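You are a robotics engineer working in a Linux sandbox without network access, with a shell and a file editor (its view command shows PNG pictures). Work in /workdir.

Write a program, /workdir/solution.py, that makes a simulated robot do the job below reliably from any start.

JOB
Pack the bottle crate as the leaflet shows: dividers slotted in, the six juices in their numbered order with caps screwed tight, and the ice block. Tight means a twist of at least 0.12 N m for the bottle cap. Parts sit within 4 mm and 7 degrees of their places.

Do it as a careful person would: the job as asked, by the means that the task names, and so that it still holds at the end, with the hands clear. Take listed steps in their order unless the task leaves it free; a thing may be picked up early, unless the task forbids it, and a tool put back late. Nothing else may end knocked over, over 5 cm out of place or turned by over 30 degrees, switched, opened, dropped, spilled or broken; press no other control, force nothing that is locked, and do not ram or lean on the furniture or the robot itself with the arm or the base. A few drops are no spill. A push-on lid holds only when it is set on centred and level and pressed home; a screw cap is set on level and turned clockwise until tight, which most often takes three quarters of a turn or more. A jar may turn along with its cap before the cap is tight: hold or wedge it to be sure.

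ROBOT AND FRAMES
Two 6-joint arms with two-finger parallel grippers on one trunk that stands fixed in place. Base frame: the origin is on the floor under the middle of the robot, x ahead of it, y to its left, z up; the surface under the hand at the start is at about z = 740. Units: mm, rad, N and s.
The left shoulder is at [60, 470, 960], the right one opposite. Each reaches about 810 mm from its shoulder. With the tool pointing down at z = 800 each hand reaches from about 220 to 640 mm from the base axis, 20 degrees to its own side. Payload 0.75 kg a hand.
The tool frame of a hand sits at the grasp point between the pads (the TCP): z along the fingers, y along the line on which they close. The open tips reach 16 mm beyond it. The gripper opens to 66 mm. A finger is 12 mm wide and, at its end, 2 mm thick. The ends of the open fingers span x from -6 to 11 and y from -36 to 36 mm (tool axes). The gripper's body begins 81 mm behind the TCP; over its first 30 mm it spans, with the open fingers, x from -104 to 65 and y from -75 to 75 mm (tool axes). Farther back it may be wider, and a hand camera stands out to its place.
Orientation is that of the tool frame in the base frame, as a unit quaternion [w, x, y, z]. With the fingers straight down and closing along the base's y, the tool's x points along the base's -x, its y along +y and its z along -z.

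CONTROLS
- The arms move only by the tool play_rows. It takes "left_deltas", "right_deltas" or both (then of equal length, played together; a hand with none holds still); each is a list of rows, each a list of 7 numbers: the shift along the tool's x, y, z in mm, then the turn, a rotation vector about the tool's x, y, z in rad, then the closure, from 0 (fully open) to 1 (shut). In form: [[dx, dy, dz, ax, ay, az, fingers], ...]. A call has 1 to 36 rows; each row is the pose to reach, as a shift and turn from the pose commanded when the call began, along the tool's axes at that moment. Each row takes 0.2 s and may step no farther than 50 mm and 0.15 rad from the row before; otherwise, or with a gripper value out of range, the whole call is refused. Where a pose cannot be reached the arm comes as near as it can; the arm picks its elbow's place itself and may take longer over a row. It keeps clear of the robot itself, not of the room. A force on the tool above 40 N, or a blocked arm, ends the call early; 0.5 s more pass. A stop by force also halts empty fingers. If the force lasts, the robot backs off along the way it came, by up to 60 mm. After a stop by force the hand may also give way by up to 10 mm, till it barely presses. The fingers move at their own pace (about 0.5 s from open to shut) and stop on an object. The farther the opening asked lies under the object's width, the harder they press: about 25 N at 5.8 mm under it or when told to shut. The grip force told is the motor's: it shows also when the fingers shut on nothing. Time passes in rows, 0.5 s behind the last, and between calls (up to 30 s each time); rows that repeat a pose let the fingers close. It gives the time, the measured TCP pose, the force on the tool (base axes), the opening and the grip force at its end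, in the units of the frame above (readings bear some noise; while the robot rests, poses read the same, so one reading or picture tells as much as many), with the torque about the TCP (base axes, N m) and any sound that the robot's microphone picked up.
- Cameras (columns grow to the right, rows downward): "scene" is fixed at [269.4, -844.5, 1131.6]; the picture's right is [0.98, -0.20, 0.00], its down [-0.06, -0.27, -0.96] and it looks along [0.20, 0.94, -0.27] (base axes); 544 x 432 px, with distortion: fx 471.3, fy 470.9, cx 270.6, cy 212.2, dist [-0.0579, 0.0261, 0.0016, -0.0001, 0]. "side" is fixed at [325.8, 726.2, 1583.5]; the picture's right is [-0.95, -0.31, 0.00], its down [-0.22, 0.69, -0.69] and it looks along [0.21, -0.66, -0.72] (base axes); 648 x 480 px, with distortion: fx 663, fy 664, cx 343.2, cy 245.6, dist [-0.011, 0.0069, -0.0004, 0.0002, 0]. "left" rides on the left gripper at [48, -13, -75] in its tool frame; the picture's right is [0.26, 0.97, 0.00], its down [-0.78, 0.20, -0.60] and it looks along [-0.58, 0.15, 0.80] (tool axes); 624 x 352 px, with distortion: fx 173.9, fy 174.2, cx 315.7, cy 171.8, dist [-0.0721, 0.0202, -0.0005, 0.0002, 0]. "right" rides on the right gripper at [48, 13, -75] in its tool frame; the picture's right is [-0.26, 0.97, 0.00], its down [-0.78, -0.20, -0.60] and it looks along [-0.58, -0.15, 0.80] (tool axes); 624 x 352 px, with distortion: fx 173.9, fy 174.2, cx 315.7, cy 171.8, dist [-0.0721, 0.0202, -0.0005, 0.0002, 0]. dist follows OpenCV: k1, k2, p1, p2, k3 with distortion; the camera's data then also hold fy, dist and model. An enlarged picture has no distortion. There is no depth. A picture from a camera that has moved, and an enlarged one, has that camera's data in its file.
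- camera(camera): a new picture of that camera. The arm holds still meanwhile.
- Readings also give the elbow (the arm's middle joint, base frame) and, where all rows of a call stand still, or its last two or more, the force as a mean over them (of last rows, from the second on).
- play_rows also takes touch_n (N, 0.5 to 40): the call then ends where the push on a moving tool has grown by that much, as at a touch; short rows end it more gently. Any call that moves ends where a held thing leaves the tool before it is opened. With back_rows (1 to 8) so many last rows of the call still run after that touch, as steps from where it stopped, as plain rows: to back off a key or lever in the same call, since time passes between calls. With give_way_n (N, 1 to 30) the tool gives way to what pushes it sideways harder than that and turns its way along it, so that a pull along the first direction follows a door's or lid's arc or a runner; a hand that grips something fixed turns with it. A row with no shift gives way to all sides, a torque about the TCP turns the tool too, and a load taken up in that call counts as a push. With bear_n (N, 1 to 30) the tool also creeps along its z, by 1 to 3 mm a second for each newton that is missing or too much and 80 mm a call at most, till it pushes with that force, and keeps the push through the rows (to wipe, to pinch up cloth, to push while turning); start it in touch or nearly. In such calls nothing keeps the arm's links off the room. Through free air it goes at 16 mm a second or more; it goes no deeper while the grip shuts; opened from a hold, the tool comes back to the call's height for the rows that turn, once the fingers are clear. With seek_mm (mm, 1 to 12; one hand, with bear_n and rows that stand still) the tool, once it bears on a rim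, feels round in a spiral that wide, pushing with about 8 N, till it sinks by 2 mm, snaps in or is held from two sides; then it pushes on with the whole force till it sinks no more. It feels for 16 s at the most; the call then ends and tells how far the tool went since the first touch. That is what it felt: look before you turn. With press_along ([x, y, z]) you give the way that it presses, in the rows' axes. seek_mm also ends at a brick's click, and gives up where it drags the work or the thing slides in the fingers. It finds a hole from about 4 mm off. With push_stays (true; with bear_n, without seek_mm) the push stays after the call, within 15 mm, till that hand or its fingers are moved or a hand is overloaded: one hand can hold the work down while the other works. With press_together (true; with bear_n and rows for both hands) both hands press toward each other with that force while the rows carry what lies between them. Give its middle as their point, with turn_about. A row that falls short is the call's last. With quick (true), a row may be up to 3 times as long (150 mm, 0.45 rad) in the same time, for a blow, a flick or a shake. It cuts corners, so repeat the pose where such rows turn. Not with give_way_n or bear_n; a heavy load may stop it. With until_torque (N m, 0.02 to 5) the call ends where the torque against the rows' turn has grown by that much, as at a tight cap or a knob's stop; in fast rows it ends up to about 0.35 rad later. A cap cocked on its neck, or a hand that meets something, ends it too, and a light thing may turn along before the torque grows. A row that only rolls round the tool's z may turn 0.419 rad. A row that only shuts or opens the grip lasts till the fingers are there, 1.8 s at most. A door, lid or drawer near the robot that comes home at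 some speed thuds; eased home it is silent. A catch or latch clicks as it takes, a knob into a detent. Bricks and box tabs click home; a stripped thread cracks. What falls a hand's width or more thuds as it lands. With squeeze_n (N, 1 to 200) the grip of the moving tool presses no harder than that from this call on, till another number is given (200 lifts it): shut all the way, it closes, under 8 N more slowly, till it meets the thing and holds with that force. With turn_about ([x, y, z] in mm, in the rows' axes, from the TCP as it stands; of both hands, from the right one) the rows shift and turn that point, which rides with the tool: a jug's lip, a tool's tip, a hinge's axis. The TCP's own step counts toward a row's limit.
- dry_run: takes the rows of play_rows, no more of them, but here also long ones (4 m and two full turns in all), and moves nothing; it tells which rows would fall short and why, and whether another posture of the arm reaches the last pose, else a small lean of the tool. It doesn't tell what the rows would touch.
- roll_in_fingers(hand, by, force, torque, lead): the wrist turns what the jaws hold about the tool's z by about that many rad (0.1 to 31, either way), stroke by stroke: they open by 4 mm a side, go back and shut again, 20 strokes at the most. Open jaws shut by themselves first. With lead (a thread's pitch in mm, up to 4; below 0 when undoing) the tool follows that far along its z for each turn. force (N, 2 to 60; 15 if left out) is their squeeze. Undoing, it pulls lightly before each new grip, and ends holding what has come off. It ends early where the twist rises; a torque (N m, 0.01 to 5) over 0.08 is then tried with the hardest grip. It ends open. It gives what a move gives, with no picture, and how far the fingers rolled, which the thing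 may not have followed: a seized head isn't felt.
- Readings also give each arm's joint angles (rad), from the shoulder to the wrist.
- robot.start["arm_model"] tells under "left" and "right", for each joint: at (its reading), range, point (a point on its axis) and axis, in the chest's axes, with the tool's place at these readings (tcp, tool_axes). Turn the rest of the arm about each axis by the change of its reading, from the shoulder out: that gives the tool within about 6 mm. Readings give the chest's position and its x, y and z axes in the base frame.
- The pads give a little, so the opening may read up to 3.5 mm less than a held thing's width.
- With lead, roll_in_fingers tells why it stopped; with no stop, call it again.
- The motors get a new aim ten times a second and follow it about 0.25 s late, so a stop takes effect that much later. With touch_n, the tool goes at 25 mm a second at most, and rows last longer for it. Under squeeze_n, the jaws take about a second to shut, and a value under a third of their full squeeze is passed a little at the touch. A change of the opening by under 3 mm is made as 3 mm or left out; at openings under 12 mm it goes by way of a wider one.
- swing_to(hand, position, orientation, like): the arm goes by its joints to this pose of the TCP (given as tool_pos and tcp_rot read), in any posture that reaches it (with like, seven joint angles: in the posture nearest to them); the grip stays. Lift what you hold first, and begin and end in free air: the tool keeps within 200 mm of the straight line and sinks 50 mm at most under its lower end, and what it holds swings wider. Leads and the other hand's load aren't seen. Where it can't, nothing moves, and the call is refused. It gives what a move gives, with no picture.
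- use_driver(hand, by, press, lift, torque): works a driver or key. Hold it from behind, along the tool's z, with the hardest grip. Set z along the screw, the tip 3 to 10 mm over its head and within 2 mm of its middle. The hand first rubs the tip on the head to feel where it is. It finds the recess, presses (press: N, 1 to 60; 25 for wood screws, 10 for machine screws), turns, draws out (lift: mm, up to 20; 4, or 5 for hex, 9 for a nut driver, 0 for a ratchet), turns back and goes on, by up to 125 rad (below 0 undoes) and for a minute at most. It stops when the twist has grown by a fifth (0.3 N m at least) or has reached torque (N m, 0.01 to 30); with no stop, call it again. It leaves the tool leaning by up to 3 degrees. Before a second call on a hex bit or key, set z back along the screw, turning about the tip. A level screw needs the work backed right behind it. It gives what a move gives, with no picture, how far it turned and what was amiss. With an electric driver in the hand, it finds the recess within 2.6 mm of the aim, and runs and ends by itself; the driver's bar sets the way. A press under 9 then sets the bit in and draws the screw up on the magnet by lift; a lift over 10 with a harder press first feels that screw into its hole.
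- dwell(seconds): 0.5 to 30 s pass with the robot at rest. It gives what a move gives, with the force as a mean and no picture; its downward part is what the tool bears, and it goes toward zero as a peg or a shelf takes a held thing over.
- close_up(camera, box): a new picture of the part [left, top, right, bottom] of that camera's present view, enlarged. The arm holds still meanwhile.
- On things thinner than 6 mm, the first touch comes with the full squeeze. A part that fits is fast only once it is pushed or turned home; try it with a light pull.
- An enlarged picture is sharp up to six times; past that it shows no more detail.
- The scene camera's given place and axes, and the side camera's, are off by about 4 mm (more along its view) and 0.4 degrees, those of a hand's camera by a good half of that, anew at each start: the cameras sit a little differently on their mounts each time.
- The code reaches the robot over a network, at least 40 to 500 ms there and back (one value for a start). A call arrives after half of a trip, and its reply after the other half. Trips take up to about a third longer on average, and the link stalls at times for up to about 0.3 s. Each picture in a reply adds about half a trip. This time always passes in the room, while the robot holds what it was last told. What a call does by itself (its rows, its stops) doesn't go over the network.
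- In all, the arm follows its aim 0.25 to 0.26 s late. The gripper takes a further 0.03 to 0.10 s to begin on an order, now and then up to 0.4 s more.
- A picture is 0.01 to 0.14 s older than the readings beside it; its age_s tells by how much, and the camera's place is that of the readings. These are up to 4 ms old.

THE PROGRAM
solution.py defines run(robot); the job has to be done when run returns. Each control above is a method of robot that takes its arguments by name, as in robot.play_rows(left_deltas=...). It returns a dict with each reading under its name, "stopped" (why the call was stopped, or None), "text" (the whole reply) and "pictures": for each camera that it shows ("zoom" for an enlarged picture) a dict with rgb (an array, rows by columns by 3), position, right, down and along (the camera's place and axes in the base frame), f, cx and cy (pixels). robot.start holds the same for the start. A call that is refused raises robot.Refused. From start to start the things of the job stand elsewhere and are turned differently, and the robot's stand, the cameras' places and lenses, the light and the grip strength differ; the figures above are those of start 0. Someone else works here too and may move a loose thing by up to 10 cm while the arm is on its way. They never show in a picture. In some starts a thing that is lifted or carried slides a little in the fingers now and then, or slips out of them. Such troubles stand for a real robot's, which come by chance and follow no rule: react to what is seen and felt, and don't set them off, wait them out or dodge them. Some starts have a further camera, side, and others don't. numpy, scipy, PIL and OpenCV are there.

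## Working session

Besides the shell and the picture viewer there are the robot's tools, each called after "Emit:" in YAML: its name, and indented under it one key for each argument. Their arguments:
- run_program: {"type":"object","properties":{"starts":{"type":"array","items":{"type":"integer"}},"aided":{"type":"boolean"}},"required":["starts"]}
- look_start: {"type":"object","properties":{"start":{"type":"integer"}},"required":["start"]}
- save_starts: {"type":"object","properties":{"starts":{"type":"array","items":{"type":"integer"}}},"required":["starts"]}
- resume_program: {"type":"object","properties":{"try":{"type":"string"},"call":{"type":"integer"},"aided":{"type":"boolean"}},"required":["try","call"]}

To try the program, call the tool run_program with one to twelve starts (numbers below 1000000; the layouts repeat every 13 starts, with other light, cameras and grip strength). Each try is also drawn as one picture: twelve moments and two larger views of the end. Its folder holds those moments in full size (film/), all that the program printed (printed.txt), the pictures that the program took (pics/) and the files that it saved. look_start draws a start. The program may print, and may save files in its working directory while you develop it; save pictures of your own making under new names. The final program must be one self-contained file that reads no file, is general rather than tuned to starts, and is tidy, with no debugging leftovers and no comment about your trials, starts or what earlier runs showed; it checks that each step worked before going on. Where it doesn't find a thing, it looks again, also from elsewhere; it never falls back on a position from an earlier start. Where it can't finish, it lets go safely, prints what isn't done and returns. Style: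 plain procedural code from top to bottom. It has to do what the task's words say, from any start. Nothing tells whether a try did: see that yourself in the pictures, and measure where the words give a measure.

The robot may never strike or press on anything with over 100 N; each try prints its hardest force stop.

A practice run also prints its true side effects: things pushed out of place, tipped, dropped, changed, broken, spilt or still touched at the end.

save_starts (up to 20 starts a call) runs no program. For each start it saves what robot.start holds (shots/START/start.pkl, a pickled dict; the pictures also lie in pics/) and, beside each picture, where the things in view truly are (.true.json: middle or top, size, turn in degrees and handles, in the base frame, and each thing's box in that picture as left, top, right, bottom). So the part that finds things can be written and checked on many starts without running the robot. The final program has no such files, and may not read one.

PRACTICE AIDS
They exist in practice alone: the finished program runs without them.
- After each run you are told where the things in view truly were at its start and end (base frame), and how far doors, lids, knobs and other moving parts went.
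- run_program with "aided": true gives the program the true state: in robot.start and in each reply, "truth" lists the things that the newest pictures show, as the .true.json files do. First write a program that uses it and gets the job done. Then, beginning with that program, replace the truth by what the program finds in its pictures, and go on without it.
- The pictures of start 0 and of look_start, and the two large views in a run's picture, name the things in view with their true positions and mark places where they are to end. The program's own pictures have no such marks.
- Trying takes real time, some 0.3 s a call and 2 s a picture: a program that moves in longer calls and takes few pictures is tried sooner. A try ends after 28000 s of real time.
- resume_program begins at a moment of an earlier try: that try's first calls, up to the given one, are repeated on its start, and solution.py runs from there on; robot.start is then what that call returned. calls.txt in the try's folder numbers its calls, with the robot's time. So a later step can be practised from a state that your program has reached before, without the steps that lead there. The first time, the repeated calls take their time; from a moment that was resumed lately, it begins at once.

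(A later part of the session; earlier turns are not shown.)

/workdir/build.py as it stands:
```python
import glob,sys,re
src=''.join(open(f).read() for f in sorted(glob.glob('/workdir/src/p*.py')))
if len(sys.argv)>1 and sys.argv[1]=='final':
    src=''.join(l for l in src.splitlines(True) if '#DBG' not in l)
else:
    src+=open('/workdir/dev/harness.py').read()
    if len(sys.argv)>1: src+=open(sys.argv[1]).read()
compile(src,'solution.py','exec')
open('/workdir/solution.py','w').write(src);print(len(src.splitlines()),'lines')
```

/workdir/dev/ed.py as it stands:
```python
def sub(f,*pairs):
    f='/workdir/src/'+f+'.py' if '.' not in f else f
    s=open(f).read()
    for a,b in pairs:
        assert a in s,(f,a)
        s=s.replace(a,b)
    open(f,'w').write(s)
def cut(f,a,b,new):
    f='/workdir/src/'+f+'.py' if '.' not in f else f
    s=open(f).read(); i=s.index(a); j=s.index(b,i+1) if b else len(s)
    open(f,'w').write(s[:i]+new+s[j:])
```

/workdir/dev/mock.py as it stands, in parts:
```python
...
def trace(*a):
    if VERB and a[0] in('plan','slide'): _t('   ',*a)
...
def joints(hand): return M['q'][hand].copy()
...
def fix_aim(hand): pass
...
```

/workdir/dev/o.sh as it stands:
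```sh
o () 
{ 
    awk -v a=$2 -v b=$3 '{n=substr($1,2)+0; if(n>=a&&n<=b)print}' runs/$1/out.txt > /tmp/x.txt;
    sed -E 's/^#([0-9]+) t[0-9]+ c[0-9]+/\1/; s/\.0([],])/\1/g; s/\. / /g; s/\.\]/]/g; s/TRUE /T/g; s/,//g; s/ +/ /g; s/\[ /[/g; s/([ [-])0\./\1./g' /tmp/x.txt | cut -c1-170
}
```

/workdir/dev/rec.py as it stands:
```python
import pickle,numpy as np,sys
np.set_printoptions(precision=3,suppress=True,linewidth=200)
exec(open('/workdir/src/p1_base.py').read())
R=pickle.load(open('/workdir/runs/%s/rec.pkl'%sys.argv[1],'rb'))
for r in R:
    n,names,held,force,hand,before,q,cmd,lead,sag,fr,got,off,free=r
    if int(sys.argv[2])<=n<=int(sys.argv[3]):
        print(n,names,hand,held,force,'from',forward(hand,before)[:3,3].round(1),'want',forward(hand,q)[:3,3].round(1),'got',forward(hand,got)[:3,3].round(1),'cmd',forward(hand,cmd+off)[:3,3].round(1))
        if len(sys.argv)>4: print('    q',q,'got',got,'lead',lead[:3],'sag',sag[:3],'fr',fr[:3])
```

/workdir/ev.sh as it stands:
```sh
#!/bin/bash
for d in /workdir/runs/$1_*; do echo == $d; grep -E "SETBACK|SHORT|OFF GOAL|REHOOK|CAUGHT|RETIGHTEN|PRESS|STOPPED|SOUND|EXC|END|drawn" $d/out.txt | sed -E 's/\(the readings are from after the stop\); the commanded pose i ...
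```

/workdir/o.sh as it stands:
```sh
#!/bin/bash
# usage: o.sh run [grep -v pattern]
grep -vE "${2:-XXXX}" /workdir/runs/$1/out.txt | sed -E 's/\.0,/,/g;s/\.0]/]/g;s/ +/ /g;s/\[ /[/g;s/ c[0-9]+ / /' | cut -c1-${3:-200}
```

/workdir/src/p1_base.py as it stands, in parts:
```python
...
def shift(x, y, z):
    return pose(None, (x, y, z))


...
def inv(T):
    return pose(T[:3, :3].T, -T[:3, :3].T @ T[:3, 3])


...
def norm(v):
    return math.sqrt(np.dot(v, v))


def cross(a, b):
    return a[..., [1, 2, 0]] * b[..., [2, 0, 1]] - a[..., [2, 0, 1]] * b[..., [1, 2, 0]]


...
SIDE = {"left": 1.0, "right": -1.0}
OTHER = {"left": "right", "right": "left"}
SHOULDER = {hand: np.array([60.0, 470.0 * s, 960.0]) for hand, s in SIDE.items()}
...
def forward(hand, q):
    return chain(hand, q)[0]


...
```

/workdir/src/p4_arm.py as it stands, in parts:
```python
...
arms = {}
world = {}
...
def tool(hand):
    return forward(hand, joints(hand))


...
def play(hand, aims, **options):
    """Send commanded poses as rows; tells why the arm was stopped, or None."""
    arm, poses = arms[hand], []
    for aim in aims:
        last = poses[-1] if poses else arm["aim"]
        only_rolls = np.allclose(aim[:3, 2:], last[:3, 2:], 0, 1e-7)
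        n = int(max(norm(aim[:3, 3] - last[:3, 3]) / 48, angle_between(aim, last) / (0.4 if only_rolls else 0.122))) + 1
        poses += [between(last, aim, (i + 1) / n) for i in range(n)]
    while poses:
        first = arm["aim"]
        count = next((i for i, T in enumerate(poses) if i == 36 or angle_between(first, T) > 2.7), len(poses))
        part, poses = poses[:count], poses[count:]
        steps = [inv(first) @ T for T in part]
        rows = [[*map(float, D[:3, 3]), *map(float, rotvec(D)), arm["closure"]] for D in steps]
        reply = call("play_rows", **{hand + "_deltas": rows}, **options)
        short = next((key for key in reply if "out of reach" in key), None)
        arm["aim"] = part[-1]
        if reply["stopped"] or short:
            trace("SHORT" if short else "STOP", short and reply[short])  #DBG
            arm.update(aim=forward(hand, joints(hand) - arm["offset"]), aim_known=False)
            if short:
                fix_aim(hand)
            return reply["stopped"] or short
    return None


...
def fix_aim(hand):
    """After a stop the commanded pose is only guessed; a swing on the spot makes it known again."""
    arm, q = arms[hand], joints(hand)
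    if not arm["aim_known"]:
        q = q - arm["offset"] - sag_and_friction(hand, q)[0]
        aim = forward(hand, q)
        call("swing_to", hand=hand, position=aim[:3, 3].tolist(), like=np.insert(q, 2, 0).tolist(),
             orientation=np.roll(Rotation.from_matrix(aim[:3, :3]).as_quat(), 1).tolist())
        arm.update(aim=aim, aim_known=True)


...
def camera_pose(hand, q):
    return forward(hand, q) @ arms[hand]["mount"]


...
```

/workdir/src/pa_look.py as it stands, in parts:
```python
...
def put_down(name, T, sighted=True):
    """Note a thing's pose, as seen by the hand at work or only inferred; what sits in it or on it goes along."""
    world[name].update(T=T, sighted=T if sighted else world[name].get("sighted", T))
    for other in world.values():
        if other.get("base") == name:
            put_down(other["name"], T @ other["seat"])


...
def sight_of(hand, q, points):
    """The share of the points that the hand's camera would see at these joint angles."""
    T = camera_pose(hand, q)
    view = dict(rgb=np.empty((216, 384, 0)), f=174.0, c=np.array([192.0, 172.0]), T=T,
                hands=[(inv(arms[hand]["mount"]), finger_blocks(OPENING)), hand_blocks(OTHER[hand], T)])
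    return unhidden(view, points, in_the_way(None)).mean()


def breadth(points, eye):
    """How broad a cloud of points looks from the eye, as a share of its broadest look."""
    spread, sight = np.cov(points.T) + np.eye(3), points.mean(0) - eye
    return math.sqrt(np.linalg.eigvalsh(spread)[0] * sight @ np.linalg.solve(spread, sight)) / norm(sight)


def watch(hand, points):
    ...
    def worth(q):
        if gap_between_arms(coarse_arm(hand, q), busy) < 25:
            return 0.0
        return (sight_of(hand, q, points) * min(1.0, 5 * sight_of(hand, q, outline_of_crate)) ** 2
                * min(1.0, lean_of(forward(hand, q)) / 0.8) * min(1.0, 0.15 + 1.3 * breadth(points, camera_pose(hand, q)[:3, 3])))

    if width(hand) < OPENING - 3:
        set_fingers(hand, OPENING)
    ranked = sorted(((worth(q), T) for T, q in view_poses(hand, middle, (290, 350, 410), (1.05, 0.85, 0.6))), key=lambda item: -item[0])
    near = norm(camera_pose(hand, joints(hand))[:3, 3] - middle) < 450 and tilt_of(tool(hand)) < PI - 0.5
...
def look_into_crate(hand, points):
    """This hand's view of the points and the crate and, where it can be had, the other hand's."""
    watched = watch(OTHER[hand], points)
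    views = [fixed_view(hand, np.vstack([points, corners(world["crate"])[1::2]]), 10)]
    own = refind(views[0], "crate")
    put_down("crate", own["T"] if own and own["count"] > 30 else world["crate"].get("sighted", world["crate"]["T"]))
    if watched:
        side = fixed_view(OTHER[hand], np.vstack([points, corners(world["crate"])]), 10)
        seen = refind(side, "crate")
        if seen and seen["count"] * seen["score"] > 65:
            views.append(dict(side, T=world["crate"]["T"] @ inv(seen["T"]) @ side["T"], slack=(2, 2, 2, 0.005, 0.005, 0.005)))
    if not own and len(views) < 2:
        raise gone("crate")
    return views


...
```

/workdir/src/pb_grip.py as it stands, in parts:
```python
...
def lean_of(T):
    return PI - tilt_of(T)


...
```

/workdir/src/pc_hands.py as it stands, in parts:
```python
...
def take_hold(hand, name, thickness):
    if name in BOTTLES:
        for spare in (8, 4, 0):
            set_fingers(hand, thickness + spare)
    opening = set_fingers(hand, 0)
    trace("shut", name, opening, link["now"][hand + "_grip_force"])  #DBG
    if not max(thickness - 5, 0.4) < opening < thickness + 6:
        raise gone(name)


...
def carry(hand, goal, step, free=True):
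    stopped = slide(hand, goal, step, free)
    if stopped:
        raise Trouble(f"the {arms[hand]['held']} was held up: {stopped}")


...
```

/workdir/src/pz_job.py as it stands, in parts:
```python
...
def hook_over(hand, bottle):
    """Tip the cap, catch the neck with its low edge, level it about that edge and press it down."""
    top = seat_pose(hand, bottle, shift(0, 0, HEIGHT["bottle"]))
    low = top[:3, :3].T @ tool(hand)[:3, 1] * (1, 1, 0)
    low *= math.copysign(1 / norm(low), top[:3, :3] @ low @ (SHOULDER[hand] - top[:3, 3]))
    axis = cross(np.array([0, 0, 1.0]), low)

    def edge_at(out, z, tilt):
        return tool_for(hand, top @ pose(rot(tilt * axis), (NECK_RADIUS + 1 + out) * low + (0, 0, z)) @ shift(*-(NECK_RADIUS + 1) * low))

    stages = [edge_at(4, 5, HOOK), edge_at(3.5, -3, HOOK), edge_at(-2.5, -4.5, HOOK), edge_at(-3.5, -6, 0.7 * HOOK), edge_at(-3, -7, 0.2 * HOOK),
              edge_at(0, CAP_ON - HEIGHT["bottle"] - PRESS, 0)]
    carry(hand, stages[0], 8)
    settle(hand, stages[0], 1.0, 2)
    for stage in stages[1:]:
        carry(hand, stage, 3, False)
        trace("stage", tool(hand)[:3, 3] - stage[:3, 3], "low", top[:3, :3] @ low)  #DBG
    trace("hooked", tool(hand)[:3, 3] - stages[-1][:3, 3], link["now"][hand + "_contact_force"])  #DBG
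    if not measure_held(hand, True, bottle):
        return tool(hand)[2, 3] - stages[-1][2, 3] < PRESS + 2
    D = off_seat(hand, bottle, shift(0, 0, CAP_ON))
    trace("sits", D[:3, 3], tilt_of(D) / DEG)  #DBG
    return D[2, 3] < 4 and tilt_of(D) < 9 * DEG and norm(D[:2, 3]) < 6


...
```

View /workdir/m.png

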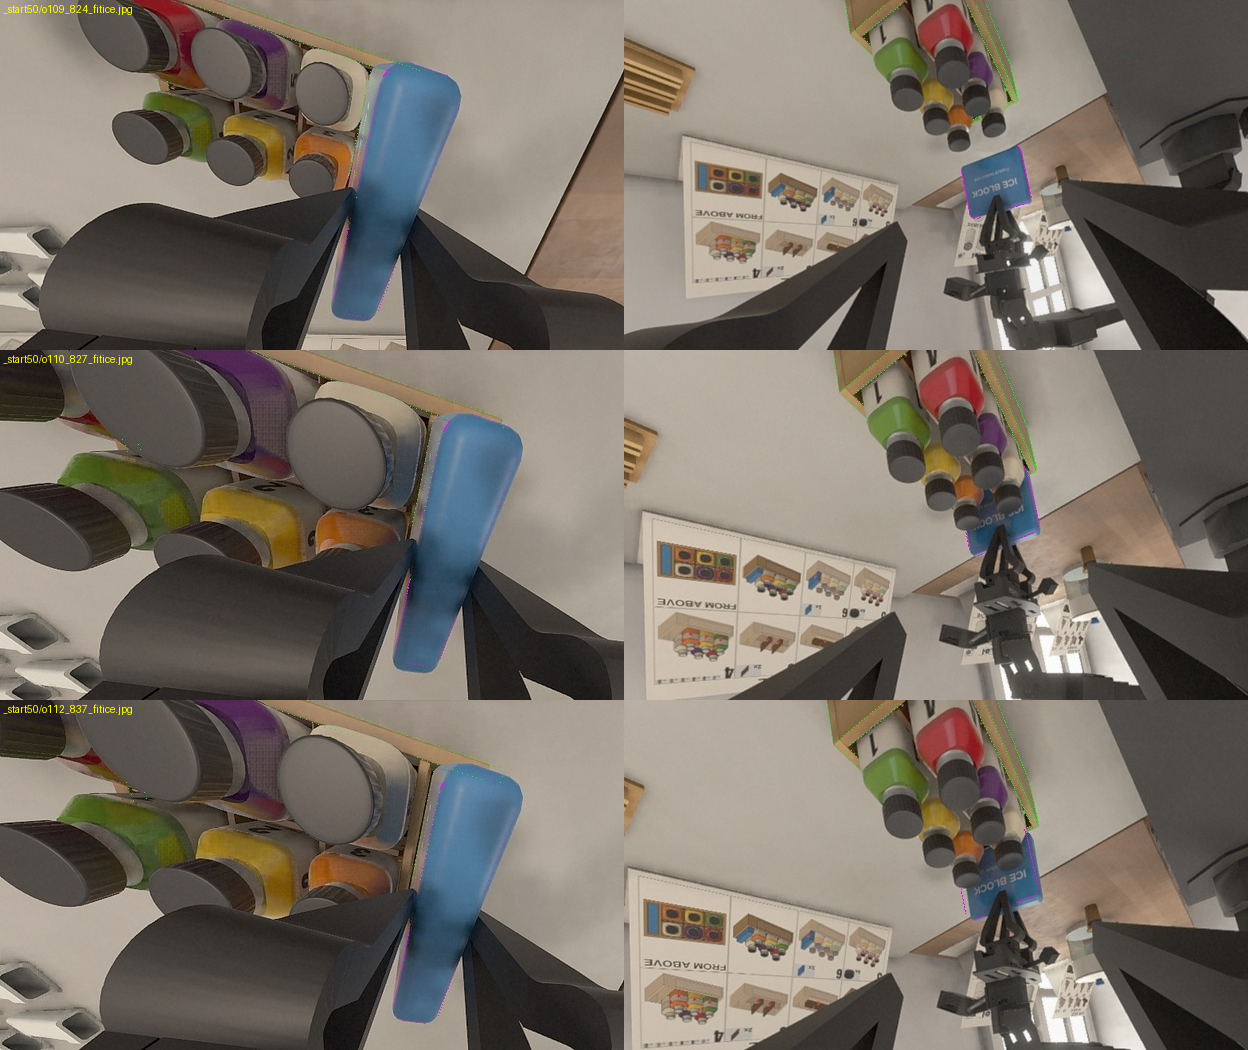

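```bash
cd /workdir; cat > /tmp/e.py <<'E'
exec(open('dev/ed.py').read())
sub('p4_arm',('''            arm.update(aim=forward(hand, joints(hand) - arm["offset"]), aim_known=False)
            if short:
                fix_aim(hand)
''','''            for side in SIDE:
                arms[side].update(aim=forward(side, joints(side) - arms[side]["offset"]), aim_known=False)
                if short or side != hand:
                    fix_aim(side)
'''),('"""After a stop the commanded pose is only guessed; a swing on the spot makes it known again."""','"""After a stop the commanded poses are only guessed; a swing on the spot makes one known again."""'))
sub('pc_hands',('for spare in (8, 4, 0):','for spare in (10, 6, 2):'))
sub('pa_look',('''            return 0.0
        return (sight_of(hand, q, points) * min(1.0, 5 * sight_of(hand, q, outline_of_crate)) ** 2
                * min(1.0, lean_of(forward(hand, q)) / 0.8) * min(1.0, 0.15 + 1.3 * breadth(points, camera_pose(hand, q)[:3, 3])))
''','''            return 0.0
        eye = camera_pose(hand, q)[:3, 3]
        across_crate = abs((eye - middle) @ world["crate"]["T"][:3, 1]) / norm(eye - middle)
        angle = across_crate if arms[OTHER[hand]]["held"] == "ice" else breadth(points, eye)
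        return (sight_of(hand, q, points) * min(1.0, 5 * sight_of(hand, q, outline_of_crate)) ** 2
                * min(1.0, lean_of(forward(hand, q)) / 0.8) * min(1.0, 0.15 + 1.3 * angle))
'''),('''    put_down("crate", own["T"] if own and own["count"] > 30 else world["crate"].get("sighted", world["crate"]["T"]))
''','''    trace("own", own and (round(own["score"], 2), own["count"], (inv(world["crate"]["T"]) @ own["T"])[:3, 3]))  #DBG
    put_down("crate", own["T"] if own and own["count"] > 30 else world["crate"].get("sighted", world["crate"]["T"]))
'''))
sub('pz_job',('''    low *= math.copysign(1 / norm(low), top[:3, :3] @ low @ (SHOULDER[hand] - top[:3, 3]))
    axis = cross(np.array([0, 0, 1.0]), low)
''','''    low *= math.copysign(1 / norm(low), top[:3, :3] @ low @ (SHOULDER[hand] - top[:3, 3]))
    axis, pull, ahead = cross(np.array([0, 0, 1.0]), low), top[:3, :3] @ low, np.zeros(3)
'''),('''        carry(hand, stage, 3, False)
''','''        carry(hand, shift(*ahead) @ stage, 3, False)
        if stage is stages[2]:
            lag = stage[:3, 3] - tool(hand)[:3, 3]
            ahead = np.clip(0.8 * (lag - pull * (lag @ pull)), -3, 3)
'''))
E
python3 /tmp/e.py && python3 build.py && (timeout 500 python3 dev/mock.py 0-3 2>&1 | tail -12 | cut -c1-200)
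```

```text
2611 lines
0 ok cpu 68 sim 848 crate (340,-40,-81) rack 9/-4 23 c2L0 c3L0 crateL0 saR24 longR12 sbR12 saR12 b1L0 b2L35 b3L24 b4L12 b5L12 b6L35 c6R0 c3L0 c1R0 c5R0 c2L0 c4R24 c4R0 iceR45 iceR0 rackR12 {'HIT carry
1 ok cpu 54 sim 801 crate (320,0,114) rack 0/0 19 crateR0 longR12 sbR0 saR0 b1L24 b2R35 b3L0 b4L45 b4L24 b5L24 b6L0 c5R0 c2R0 c6L0 c3R0 c1R0 c4L24 c4L0 iceR35 {}
2 ok cpu 70 sim 850 crate (360,-40,-35) rack 9/0 24 b1L0 c5R0 crateR0 saR0 longR0 sbR0 saR0 b1L12 b2L24 b3L35 b4L35 b5L12 b6L45 b6L24 c5R0 c2R0 c6R0 c3R0 c1R0 c4R12 c4R0 iceR54 iceR0 rackR0 {'HIT carr
```

Emit:
run_program:
  starts: [56,59,51,55]
  aided: true

```text
start 56: the program ran to its end; ended at 1505 s after 949 calls; force stops 0; side effects: none; picture: runs/046_start56/film.png
truly, at the start (base frame, mm): bottle crate middle [571.0, 6.0, 773.0], turned -173.0 degrees; long divider middle [679.0, -211.0, 775.0], turned -78.0 degrees; short divider middle [609.0, -227.0, 775.0], turned -78.0 degrees; short divider middle [644.0, -219.0, 775.0], turned -78.0 degrees; ice block middle [506.0, -176.0, 784.0], turned 104.0 degrees; juice bottle middle [588.0, 250.0, 804.0], turned -10.0 degrees; juice bottle middle [319.0, 339.0, 804.0], turned 64.0 degrees; juice bottle middle [314.0, 214.0, 804.0], turned -43.0 degrees; juice bottle middle [608.0, 326.0, 804.0], turned 64.0 degrees; juice bottle middle [689.0, 284.0, 804.0], turned -158.0 degrees; juice bottle middle [466.0, 273.0, 804.0], turned 71.0 degrees; bottle cap middle [678.0, 142.0, 748.0], turned 128.0 degrees; bottle cap middle [341.0, -198.0, 748.0], turned 162.0 degrees; bottle cap middle [387.0, -73.0, 748.0], turned 13.0 degrees; bottle cap middle [410.0, 169.0, 748.0], turned -71.0 degrees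; bottle cap middle [499.0, 157.0, 748.0], turned 91.0 degrees
truly, at the end (base frame, mm): bottle crate middle [327.0, -22.0, 773.0], turned -113.0 degrees; long divider middle [334.0, -8.0, 775.0], turned -113.0 degrees; short divider middle [323.0, -33.0, 775.0], turned -23.0 degrees; short divider middle [345.0, 18.0, 775.0], turned -24.0 degrees; ice block middle [291.0, -100.0, 790.0], turned -23.0 degrees; juice bottle middle [330.0, 54.0, 810.0], turned -24.0 degrees; juice bottle middle [306.0, 4.0, 810.0], turned 69.0 degrees; juice bottle middle [284.0, -47.0, 810.0], turned -24.0 degrees; juice bottle middle [383.0, 31.0, 810.0], turned 67.0 degrees; juice bottle middle [359.0, -18.0, 810.0], turned 152.0 degrees; juice bottle middle [337.0, -68.0, 810.0], turned 68.0 degrees; bottle cap middle [284.0, -47.0, 869.0], turned 108.0 degrees; bottle cap middle [337.0, -68.0, 869.0], turned -105.0 degrees; bottle cap middle [359.0, -18.0, 869.0], turned 67.0 degrees; bottle cap middle [330.0, 54.0, 869.0], turned -22.0 degrees; bottle cap middle [383.0, 31.0, 869.0], turned 133.0 degrees
Setback: the bottle 2 was held up: stopped in row 4 (left hand): the held thing left the tool; the commanded pose is now the measured one.
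Setback: the bottle 5 was held up: stopped in row 5 (left hand): the held thing left the tool; the commanded pose is now the measured one.
Setback: the right arm was held up on its way: stopped in row 9 (right hand): the held thing left the tool; the commanded pose is now the measured one.
The crate is packed.

start 59: the program ran to its end; ended at 1855 s after 1143 calls; force stops 0; side effects: day rack is still touched; picture: runs/046_start59/film.png
truly, at the start (base frame, mm): bottle crate middle [530.0, 160.0, 773.0], turned -90.0 degrees; long divider middle [649.0, -65.0, 775.0], turned -64.0 degrees; short divider middle [584.0, -97.0, 775.0], turned -64.0 degrees; short divider middle [617.0, -81.0, 775.0], turned -64.0 degrees; ice block middle [675.0, 262.0, 784.0], turned 79.0 degrees; juice bottle middle [536.0, 340.0, 804.0], turned -28.0 degrees; juice bottle middle [532.0, 437.0, 804.0], turned 145.0 degrees; juice bottle middle [349.0, 130.0, 804.0], turned 120.0 degrees; juice bottle middle [330.0, 439.0, 804.0], turned 62.0 degrees; juice bottle middle [639.0, 106.0, 804.0], turned -67.0 degrees; juice bottle middle [353.0, 261.0, 804.0], turned 22.0 degrees; bottle cap middle [466.0, 14.0, 748.0], turned 22.0 degrees; bottle cap middle [370.0, -206.0, 748.0], turned -102.0 degrees; bottle cap middle [655.0, -230.0, 748.0], turned 61.0 degrees; bottle cap middle [420.0, 171.0, 748.0], turned -168.0 degrees; bottle cap middle [372.0, 62.0, 748.0], turned 84.0 degrees
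truly, at the end (base frame, mm): bottle crate middle [306.0, 1.0, 773.0], turned -90.0 degrees; long divider middle [305.0, 17.0, 775.0], turned -90.0 degrees; short divider middle [306.0, -11.0, 775.0], turned 180.0 degrees; short divider middle [306.0, 45.0, 775.0], turned 180.0 degrees; ice block middle [304.0, -86.0, 790.0], turned 179.0 degrees; juice bottle middle [280.0, 73.0, 810.0], turned -91.0 degrees; juice bottle middle [277.0, 16.0, 810.0], turned 88.0 degrees; juice bottle middle [277.0, -41.0, 810.0], turned 91.0 degrees; juice bottle middle [333.0, 71.0, 810.0], turned 0.0 degrees; juice bottle middle [335.0, 18.0, 810.0], turned 0.0 degrees; juice bottle middle [333.0, -40.0, 810.0], turned 0.0 degrees; bottle cap middle [277.0, -41.0, 869.0], turned 103.0 degrees; bottle cap middle [277.0, 16.0, 869.0], turned -22.0 degrees; bottle cap middle [335.0, 18.0, 869.0], turned 124.0 degrees; bottle cap middle [333.0, 71.0, 869.0], turned -136.0 degrees; bottle cap middle [280.0, 73.0, 869.0], turned 124.0 degrees
Setback: the fingers met something at the rack.
Setback: the rack is not where it was last seen.
Setback: the fingers met something at the rack.
Setback: the rack is not where it was last seen.
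Setback: the fingers met something at the rack.
Setback: the rack is not where it was last seen.
Setback: the fingers met something at the rack.
Not done: the rack is not back in its place.

start 51: the program ran to its end; ended at 1344 s after 897 calls; force stops 0; side effects: none; picture: runs/046_start51/film.png
truly, at the start (base frame, mm): bottle crate middle [447.0, 55.0, 773.0], turned 17.0 degrees; long divider middle [612.0, -298.0, 775.0], turned -77.0 degrees; short divider middle [542.0, -315.0, 775.0], turned -77.0 degrees; short divider middle [577.0, -307.0, 775.0], turned -77.0 degrees; ice block middle [663.0, -64.0, 784.0], turned 8.0 degrees; juice bottle middle [532.0, 300.0, 804.0], turned -59.0 degrees; juice bottle middle [622.0, 112.0, 804.0], turned 95.0 degrees; juice bottle middle [328.0, 243.0, 804.0], turned 35.0 degrees; juice bottle middle [672.0, 204.0, 804.0], turned -15.0 degrees; juice bottle middle [588.0, 215.0, 804.0], turned -167.0 degrees; juice bottle middle [462.0, 205.0, 804.0], turned 135.0 degrees; bottle cap middle [599.0, -152.0, 748.0], turned 112.0 degrees; bottle cap middle [659.0, -133.0, 748.0], turned -46.0 degrees; bottle cap middle [473.0, -72.0, 748.0], turned -100.0 degrees; bottle cap middle [487.0, -184.0, 748.0], turned 123.0 degrees; bottle cap middle [364.0, -304.0, 748.0], turned -128.0 degrees
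truly, at the end (base frame, mm): bottle crate middle [340.0, -35.0, 773.0], turned 62.0 degrees; long divider middle [333.0, -49.0, 775.0], turned -118.0 degrees; short divider middle [346.0, -24.0, 775.0], turned -28.0 degrees; short divider middle [319.0, -74.0, 775.0], turned -28.0 degrees; ice block middle [380.0, 38.0, 790.0], turned 152.0 degrees; juice bottle middle [331.0, -111.0, 810.0], turned -27.0 degrees; juice bottle middle [359.0, -61.0, 810.0], turned 62.0 degrees; juice bottle middle [384.0, -13.0, 810.0], turned 62.0 degrees; juice bottle middle [282.0, -84.0, 810.0], turned -28.0 degrees; juice bottle middle [309.0, -35.0, 810.0], turned 152.0 degrees; juice bottle middle [334.0, 13.0, 810.0], turned 154.0 degrees; bottle cap middle [309.0, -35.0, 869.0], turned -170.0 degrees; bottle cap middle [334.0, 13.0, 869.0], turned 98.0 degrees; bottle cap middle [282.0, -84.0, 869.0], turned -24.0 degrees; bottle cap middle [384.0, -13.0, 869.0], turned -161.0 degrees; bottle cap middle [359.0, -61.0, 869.0], turned -42.0 degrees
The crate is packed.

start 55: the program ran to its end; ended at 1335 s after 925 calls; force stops 0; side effects: none; picture: runs/046_start55/film.png
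truly, at the start (base frame, mm): bottle crate middle [539.0, -22.0, 773.0], turned -89.0 degrees; long divider middle [663.0, -258.0, 775.0], turned -99.0 degrees; short divider middle [592.0, -246.0, 775.0], turned -99.0 degrees; short divider middle [628.0, -252.0, 775.0], turned -99.0 degrees; ice block middle [644.0, -52.0, 784.0], turned -93.0 degrees; juice bottle middle [680.0, 185.0, 804.0], turned -82.0 degrees; juice bottle middle [376.0, 174.0, 804.0], turned 26.0 degrees; juice bottle middle [583.0, 214.0, 804.0], turned 118.0 degrees; juice bottle middle [472.0, 156.0, 804.0], turned -16.0 degrees; juice bottle middle [400.0, 64.0, 804.0], turned 75.0 degrees; juice bottle middle [385.0, 281.0, 804.0], turned 16.0 degrees; bottle cap middle [273.0, -57.0, 748.0], turned -177.0 degrees; bottle cap middle [410.0, -286.0, 748.0], turned -170.0 degrees; bottle cap middle [370.0, -225.0, 748.0], turned -93.0 degrees; bottle cap middle [320.0, 21.0, 748.0], turned 106.0 degrees; bottle cap middle [431.0, -54.0, 748.0], turned -41.0 degrees
truly, at the end (base frame, mm): bottle crate middle [369.0, -46.0, 773.0], turned -76.0 degrees; long divider middle [364.0, -30.0, 775.0], turned -76.0 degrees; short divider middle [372.0, -58.0, 775.0], turned -166.0 degrees; short divider middle [358.0, -3.0, 775.0], turned -166.0 degrees; ice block middle [387.0, -129.0, 790.0], turned 14.0 degrees; juice bottle middle [322.0, 19.0, 810.0], turned -76.0 degrees; juice bottle middle [338.0, -38.0, 810.0], turned 17.0 degrees; juice bottle middle [351.0, -92.0, 810.0], turned 104.0 degrees; juice bottle middle [378.0, 29.0, 810.0], turned 14.0 degrees; juice bottle middle [394.0, -24.0, 810.0], turned 104.0 degrees; juice bottle middle [404.0, -77.0, 810.0], turned 14.0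 degrees; bottle cap middle [338.0, -38.0, 869.0], turned -101.0 degrees; bottle cap middle [394.0, -24.0, 869.0], turned -86.0 degrees; bottle cap middle [404.0, -77.0, 869.0], turned -16.0 degrees; bottle cap middle [351.0, -92.0, 869.0], turned 159.0 degrees; bottle cap middle [322.0, 19.0, 869.0], turned 45.0 degrees
The crate is packed.
```

```bash
cd /workdir; ./ev.sh 046 30
```

```text
== /workdir/runs/046_start51
#231 t390 c87 drawn [ 0.8 -0.1 15.3] [9.0, -6.2, -4.0]
#336 t527 c124 drawn [ 0.2 -0.  13.1] [11.9, -5.0, -3.3]
#369 t569 c135 CAUGHT 0.00
#849 t1257 c242 drawn [-1.9 -1.7 10. ] [8.3, 6.9, -1.9]
#897 t1344 c259 END
== /workdir/runs/046_start55
#213 t355 c77 drawn [-1.9  2.5 17.8] [10.2, -4.4, -3.6]
#439 t636 c156 CAUGHT 0.00
#461 t660 c165 CAUGHT 0.00
#482 t685 c176 CAUGHT 0.00
#504 t709 c186 CAUGHT 0.00
#802 t1130 c257 drawn [-0.2 -1.1 11.7] [9.8, 4.2, -5.9]
#913 t1308 c283 PRESS HOME ice
#925 t1334 c285 END
== /workdir/runs/046_start56
#235 t414 c94 STOPPED play_rows stopped in row 4 (left hand): the held thing left the tool; the commanded pose is now the measured one
#236 t417 c94 SETBACK Trouble('the bottle 2 was held up: stopped in row 4 (left hand): the held thing left the tool; the commanded pose is now the measured one') ['pack2382', 'take_for_crate2376', 'pick1730', 'carry1736']
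#375 t622 c148 STOPPED play_rows stopped in row 5 (left hand): the held thing left the tool; the commanded pose is now the measured one
#376 t625 c148 SETBACK Trouble('the bottle 5 was held up: stopped in row 5 (left hand): the held thing left the tool; the commanded pose is now the measured one') ['pack2382', 'take_for_crate2376', 'pick1728', 'carry1736']
#728 t1163 c244 REHOOK
#743 t1189 c251 REHOOK
#873 t1385 c278 STOPPED play_rows stopped in row 9 (right hand): the held thing left the tool; the commanded pose is now the measured one
#874 t1389 c278 SETBACK Trouble('the right arm was held up on its way: stopped in row 9 (right hand): the held thing left the tool; the commanded pose is now the measured one') ['pack2382', 'put_in_crate2164', 'travel946']
#949 t1505 c304 END
== /workdir/runs/046_start59
#425 t710 c172 drawn [-1.2 -1.6 14. ] [10.2, -5.9, -4.5]
#533 t858 c218 REHOOK
#563 t898 c227 REHOOK
#913 t1432 c298 drawn [ 1.2 -0.4 11.5] [10.6, -1.2, -5.8]
#954 t1508 c315 PRESS HOME ice
#969 t1539 c318 SETBACK Trouble('the fingers met something at the rack') ['return_rack2027', 'slide_thing1926', 'approach1703']
#1000 t1589 c329 SETBACK Trouble('the rack is not where it was last seen') ['return_rack2027', 'slide_thing1938']
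#1025 t1639 c339 SETBACK Trouble('the fingers met something at the rack') ['return_rack2027', 'slide_thing1926', 'approach1703']
#1056 t1690 c350 SETBACK Trouble('the rack is not where it was last seen') ['return_rack2027', 'slide_thing1938']
#1081 t1738 c359 SETBACK Trouble('the fingers met something at the rack') ['return_rack2027', 'slide_thing1926', 'approach1703']
#1112 t1788 c369 SETBACK Trouble('the rack is not where it was last seen') ['return_rack2027', 'slide_thing1938']
#1137 t1838 c379 SETBACK Trouble('the fingers met something at the rack') ['return_rack2027', 'slide_thing1926', 'approach1703']
#1143 t1854 c379 END
```

View /workdir/runs/046_start59/film.png

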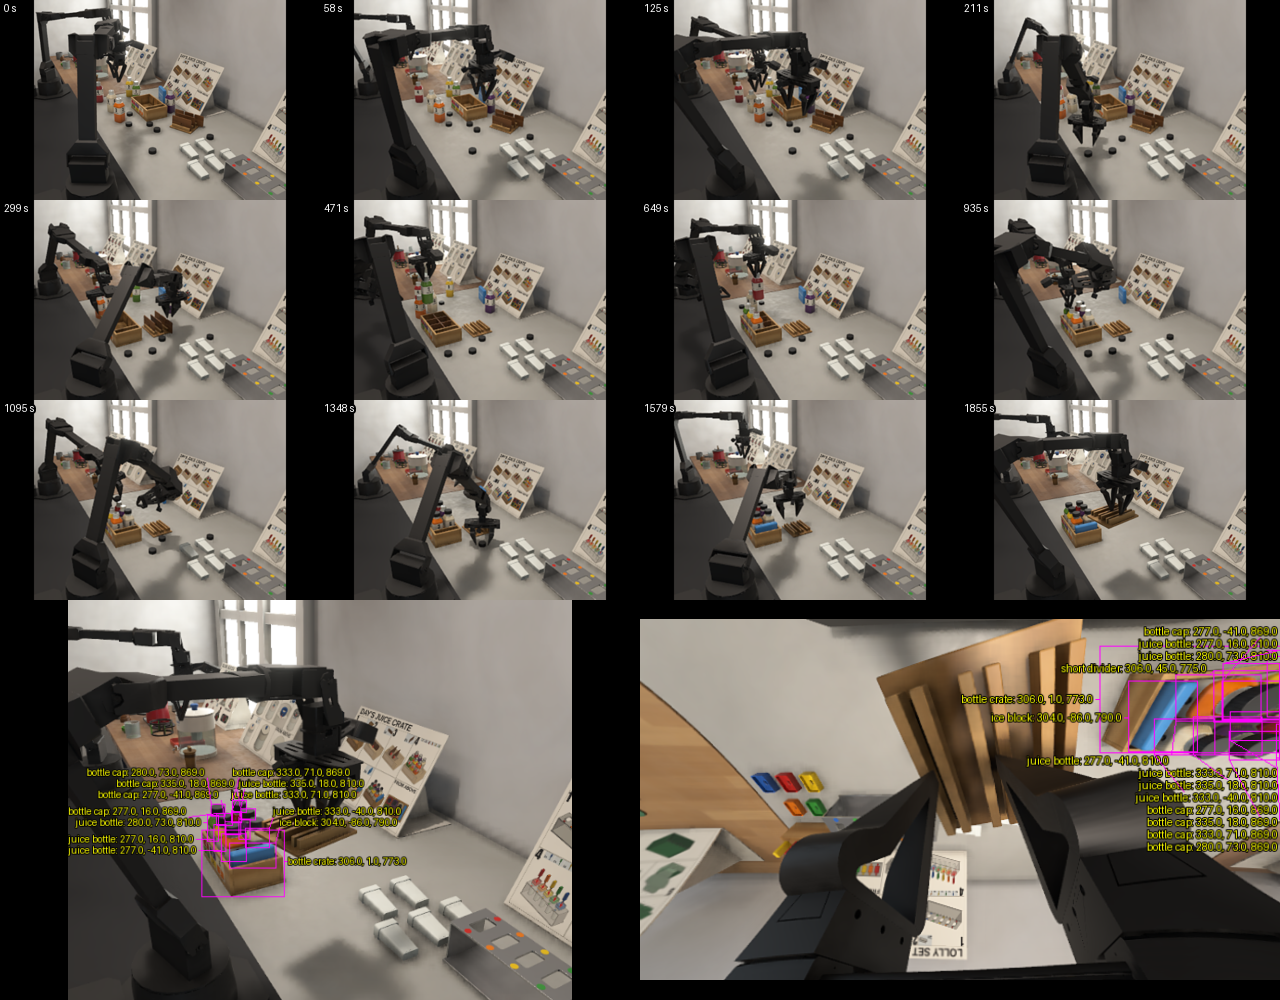

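```bash
cd /workdir; . dev/o.sh; o 046_start59 955 1060; python3 dev/rec.py 046_start59 962 1000 | cut -c1-220; grep -n "rack" src/pb_grip.py; sed -n 1,75p src/pb_grip.py
```

```text
961 own (0.83 185 array([-.7 .9 1.3]))
962 seated ice 2 [3.1 2.7 -.9] [1 -1.7 -.6] .84 111 [.4 .5 .6] T[304 -86 790] y179.0 t0 err [-2.9 -.8 -.3] .1
962 CHECKPOINT ice
962 slide rack rack right <606.0 -77.1 740.0 y-64.8 t0.0> lean .00 12.00
965 refind rack right <474.7 -42.6 739.5 y-87.3 t0.7> .73 366 moved [1.7 -.6 -.5] 
969 SETBACK Trouble('the fingers met something at the rack') ['return_rack2027' 'slide_thing1926' 'approach1703']
969 CHECKPOINT setback
989 find near crate <302.5 .6 740.0 y-90.3 t0.0> [(0.93 860) (0.93 860) (0.85 842) (0.87 841)] T[306 1 773] y-90.0 t0 err [-3.5 -.4 0 ] -.3
989 find near rack <475.4 -42.1 739.9 y-87.8 t0.0> [(0.84 1165) (0.84 1165) (0.84 1165) (0.84 1133)] 
989 found [('crate' [302 1] 0) ('rack' [475 -42] np.float64(0.69))]
989 CHECKPOINT recovered
989 slide rack rack right <606.0 -77.1 740.0 y-64.8 t0.0> lean .00 12.00
991 refind rack right <476.5 -41.9 739.5 y-87.6 t0.6> .73 341 moved [1.1 .2 -.5] 
995 at grip rack [1.3 -.8 .3] [-.2 .1 -.1]
996 shut rack 18.90 33.00
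996 slid out of reach [-101.2 94.1 -20.2] 18.90
1000 refind rack right <593.7 -80.5 739.7 y-63.1 t0.0> .06 376 moved [-12.3 -3.4 -.3] 
1000 refind rack right <586.7 -84.2 740.1 y-65.4 t0.0> .07 374 moved [-19.3 -7.1 .1] 
1000 SETBACK Trouble('the rack is not where it was last seen') ['return_rack2027' 'slide_thing1938']
1000 CHECKPOINT setback
1021 find near crate <302.6 .4 740.1 y-90.3 t0.0> [(0.92 878) (0.92 878) (0.84 843) (0.84 837)] T[306 1 773] y-90.0 t0 err [-3.4 -.6 .1] -.3
1021 find near rack <491.1 -40.9 739.9 y-87.8 t0.0> [(0.1 1475) (0.58 1130) (0.67 1125) (0.56 1128)] 
1021 found [('crate' [303 0] 0) ('rack' [491 -41] np.float64(0.69))]
1021 CHECKPOINT recovered
1021 slide rack rack right <606.1 -76.8 740.0 y-65.0 t0.0> lean .00 12.00
1023 refind rack right <488.9 -40.5 741.6 y-88.0 t0.7> .69 333 moved [-2.2 .4 1.6] 
1025 SETBACK Trouble('the fingers met something at the rack') ['return_rack2027' 'slide_thing1926' 'approach1703']
1025 CHECKPOINT setback
1045 find near crate <302.6 .6 740.1 y-90.3 t0.0> [(0.93 878) (0.93 878) (0.85 853) (0.86 843)] T[306 1 773] y-90.0 t0 err [-3.4 -.4 .1] -.3
1045 find near rack <476.3 -41.4 739.9 y-87.9 t0.0> [(0.63 1371) (0.84 1268) (0.84 1268) (0.8 1261)] 
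1045 found [('crate' [303 1] 0) ('rack' [476 -41] np.float64(0.69))]
1045 CHECKPOINT recovered
1045 slide rack rack right <606.0 -77.0 740.0 y-64.9 t0.0> lean .00 12.00
1047 refind rack right <477.2 -41.4 739.5 y-88.0 t0.6> .77 367 moved [.9 0 -.5] 
1051 at grip rack [-.9 -.1 -0 ] [.2 -.1 -.3]
1052 shut rack 18.90 33.00
1052 slid out of reach [-101.3 93.5 -20.1] 18.90
1056 refind rack right <601.6 -74.6 739.8 y-57.1 t0.0> .08 367 moved [-4.4 2.5 -.2] 
1056 refind rack right <601.6 -74.6 739.8 y-57.1 t0.0> .08 367 moved [-4.4 2.5 -.2] 
1056 SETBACK Trouble('the rack is not where it was last seen') ['return_rack2027' 'slide_thing1938']
1056 CHECKPOINT setback
964 ['travel', 'approach', 'slide_thing'] right None [0.5, 1.6, 2.2] from [314.1 -88.5 914.7] want [436.9 -40.6 831.3] got [434.9 -40.1 829.9] cmd [438.  -40.1 834.1]
966 ['slide', 'approach', 'slide_thing'] right None [-0.5, -0.5, 1.7] from [434.9 -40.1 829.9] want [438.4 -41.2 804.5] got [435.8 -40.9 803.4] cmd [440.5 -41.4 807.4]
967 ['slide', 'approach', 'slide_thing'] right None [0.3, 0.4, 1.8] from [435.8 -40.9 803.4] want [438.4 -41.2 765.5] got [436.7 -40.8 764.6] cmd [439.6 -40.3 768.5]
968 ['slide', 'settle', 'approach'] right None [-2.5, -2.8, -1.0] from [436.7 -40.8 764.6] want [438.4 -41.2 765.5] got [437.9 -41.8 764.2] cmd [444.3 -37.9 780.1]
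969 ['slide', 'settle', 'approach'] right None [5.0, 6.8, -2.6] from [437.9 -41.8 764.2] want [438.4 -41.2 765.5] got [441.5 -38.1 770. ] cmd [447.2 -32.8 793.3]
972 ['slide', 'back_off', 'recover'] right None [0.5, 0.6, -3.2] from [441.  -37.9 770. ] want [440.4 -38.7 835. ] got [440.9 -38.7 836.1] cmd [446.6 -33.4 865.2]
974 ['travel', 'survey_views', 'look_again'] left None [-4.6, 5.4, -3.5] from [ 75.6  15.3 990.9] want [ 339.4   91.  1059.4] got [ 339.8   90.8 1058.6] cmd [ 339.9   90.1 1066.4]
976 ['travel', 'survey_views', 'look_again'] left None [5.8, -4.2, 1.0] from [ 339.8   90.8 1058.6] want [ 469.9  160.7 1018.9] got [ 469.6  162.  1020.5] cmd [ 468.2  162.1 1034.7]
978 ['travel', 'survey_views', 'look_again'] left None [1.3, -0.6, -2.2] from [ 469.6  162.  1020.5] want [ 496.6  336.2 1039.3] got [ 496.4  335.5 1039.9] cmd [ 496.4  336.2 1058. ]
980 ['travel', 'survey_views', 'look_again'] left None [4.5, -1.4, 1.3] from [ 496.4  335.5 1039.9] want [ 340.1  324.9 1059.4] got [ 341.1  324.7 1058. ] cmd [ 336.3  325.1 1064.3]
982 ['travel', 'survey_views', 'look_again'] right None [1.3, 1.2, -1.7] from [441.7 -37.5 841.3] want [ 346.   -87.2 1053.3] got [ 345.3  -85.5 1052.9] cmd [ 343.5  -87.8 1074.3]
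984 ['travel', 'survey_views', 'look_again'] right None [6.8, 5.1, 1.4] from [ 345.3  -85.5 1052.9] want [ 477.2 -154.8 1016.7] got [ 475.3 -155.6 1015.3] cmd [ 475.9 -156.1 1033. ]
986 ['travel', 'survey_views', 'look_again'] right None [1.0, 0.6, -2.3] from [ 475.3 -155.6 1015.3] want [ 505.3 -333.7 1035.6] got [ 505.3 -333.4 1036.4] cmd [ 505.5 -333.7 1054.3]
988 ['travel', 'survey_views', 'look_again'] right None [3.5, 2.4, 0.5] from [ 505.3 -333.4 1036.4] want [ 347.5 -323.2 1053.3] got [ 346.7 -322.2 1053.7] cmd [ 344.4 -323.2 1059. ]
990 ['travel', 'approach', 'slide_thing'] right None [-6.4, -6.7, 0.0] from [ 346.7 -322.2 1053.7] want [439.3 -40.5 831. ] got [438.4 -41.  830.5] cmd [440.6 -36.3 838.7]
992 ['slide', 'approach', 'slide_thing'] right None [0.8, 0.4, 2.2] from [438.4 -41.  830.5] want [440.2 -40.5 804.5] got [438.9 -40.4 803.2] cmd [441.1 -39.6 807.5]
993 ['slide', 'approach', 'slide_thing'] right None [2.3, 1.3, 1.8] from [438.9 -40.4 803.2] want [440.2 -40.5 765.5] got [438.5 -40.8 764.1] cmd [441.8 -39.9 768.5]
994 ['slide', 'settle', 'approach'] right None [-2.2, -2.0, -0.1] from [438.5 -40.8 764.1] want [440.2 -40.5 765.5] got [439.6 -39.7 764.3] cmd [447.  -35.  780.6]
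995 ['slide', 'settle', 'approach'] right None [-0.5, 0.3, -2.2] from [439.6 -39.7 764.3] want [440.2 -40.5 765.5] got [441.  -41.7 765.2] cmd [449.5 -34.1 792.2]
998 ['slide', 'slide_thing', 'return_rack'] right None [4.0, 4.4, -3.4] from [441.7 -40.8 767.7] want [441.7 -40.9 832.7] got [442.7 -40.6 835.5] cmd [447.9 -35.5 862.9]
5:THICKNESS = {"bottle": 27.0, "cap": 33.0, "ice": 22.0, "long": 4.0, "short": 4.0, "crate": 8.0, "rack": 17.0}
6:SPARE = {"bottle": 22.0, "cap": 16.0, "ice": 20.0, "long": 20.0, "short": 20.0, "crate": 18.0, "rack": 12.0}
39:         "rack": [grip for y in (-36, 36) for grip in edge_grips("rack", shift(0, y, 0), (0, -30, 30), 16)]}
# ---------------------------------------------------------------- choosing grips
# A grip is the tool's pose in the thing's frame. The fingers come at it "askew" only where
# the arm can't do better; the thing then turns to fit as they shut.

THICKNESS = {"bottle": 27.0, "cap": 33.0, "ice": 22.0, "long": 4.0, "short": 4.0, "crate": 8.0, "rack": 17.0}
SPARE = {"bottle": 22.0, "cap": 16.0, "ice": 20.0, "long": 20.0, "short": 20.0, "crate": 18.0, "rack": 12.0}
BACK_OFF = 65.0
LIFT = 30.0
LEANS = np.radians([0, 12, 24, 35, 45, 54])


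def pinch(point, heading, lean, aside=FINGER_X):
    return tool_at(point, heading, lean) @ shift(-aside, 0, -PAD)


def new_grip(kind, T, cost, askew=None):
    return dict(T=T, approach=T if askew is None else askew, cost=cost, opening=THICKNESS[kind] + SPARE[kind] if askew is None else OPENING)


def edge_grips(kind, frame, places, z):
    """Grips on the top edge of a plate that stands along the frame's x."""
    return [new_grip(kind, frame @ pinch((x, 0, z - 2 * lean), heading, s * lean), lean + lean ** 2 + abs(x) / 150 + 0.3 * (s < 0))
            for x in places for heading in (0, PI) for lean in LEANS for s in ((1, -1) if lean else (1,))]


def round_grips(kind, tips, ahead, aside):
    """Grips from all sides that have the lowest corner of the fingertips at this height."""
    return [new_grip(kind, pose(rot_z(heading)) @ pinch((ahead * math.sin(lean), 0, tips + 6 * math.cos(lean) + 8 * math.sin(lean)), 0, lean,
                                                      FINGER_X if lean else aside), lean + lean ** 2)
            for heading in np.radians(np.arange(0, 360, 15)) for lean in LEANS]


GRIPS = {"bottle": round_grips("bottle", 110.5, 4.0, FINGER_X), "cap": round_grips("cap", 3.0, 2.0, 1.2),
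         "long": edge_grips("long", np.eye(4), (0, -50, 50), 48), "short": edge_grips("short", np.eye(4), (0, -28, 28), 48),
         "ice": edge_grips("ice", np.eye(4), (0, -20, 20), 79),
         "crate": [grip for frame, places in ((shift(0, -58, 0), (-72, -16, 40)), (shift(0, 58, 0), (-72, -16, 40)),
                                              (upright(-102, 0, 0, PI / 2), (-28, 28)), (upright(102, 0, 0, PI / 2), (-25, 0, 25)))
                   for grip in edge_grips("crate", frame, places, 52)],
         "rack": [grip for y in (-36, 36) for grip in edge_grips("rack", shift(0, y, 0), (0, -30, 30), 16)]}
GRIPS["ice"] += [new_grip("ice", pinch((x, 0, 74), heading, lean), 1 + lean + 2 * abs(skew), pinch((x, 0, 74), heading + skew, lean))
                 for x in (0, -20, 20) for heading in (0, PI) for lean in LEANS[2:] for skew in np.radians([-40, -27, -14, 14, 27, 40])]


def lean_of(T):
    return PI - tilt_of(T)


def raised(T, height):
    return shift(0, 0, height) @ T


def backed(T, distance=BACK_OFF):
    return T @ shift(0, 0, -distance)


def strain(hand, poses):
    """How awkward these tool poses are for the arm; None if it can't take one of them."""
    worst = 0.0
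    for T in poses:
        q = inverse(hand, T, REACH - 3)
        if q is None:
            return None
        worst = max(worst, max(0.75 - q[2], 0) + max(0.6 - q[4], 0) + 0.1 * abs(q[5]) + 0.5 * max(abs(q[5]) - 2.2, 0) + 0.1 * abs(q[3]))
    return worst


def coming_to(hand, T, opening, back=BACK_OFF):
    """Balls that cover the arm while it comes to T along its fingers."""
    fingers = finger_balls(opening)
    return np.vstack([arm_balls(hand, inverse(hand, backed(T, d), np.inf), fingers) for d in (0, 8, 20, back)])


def is_loose(thing):
    return thing["kind"] in ("cap", "bottle", "ice") and not thing.get("base") and not thing.get("waiting")
```

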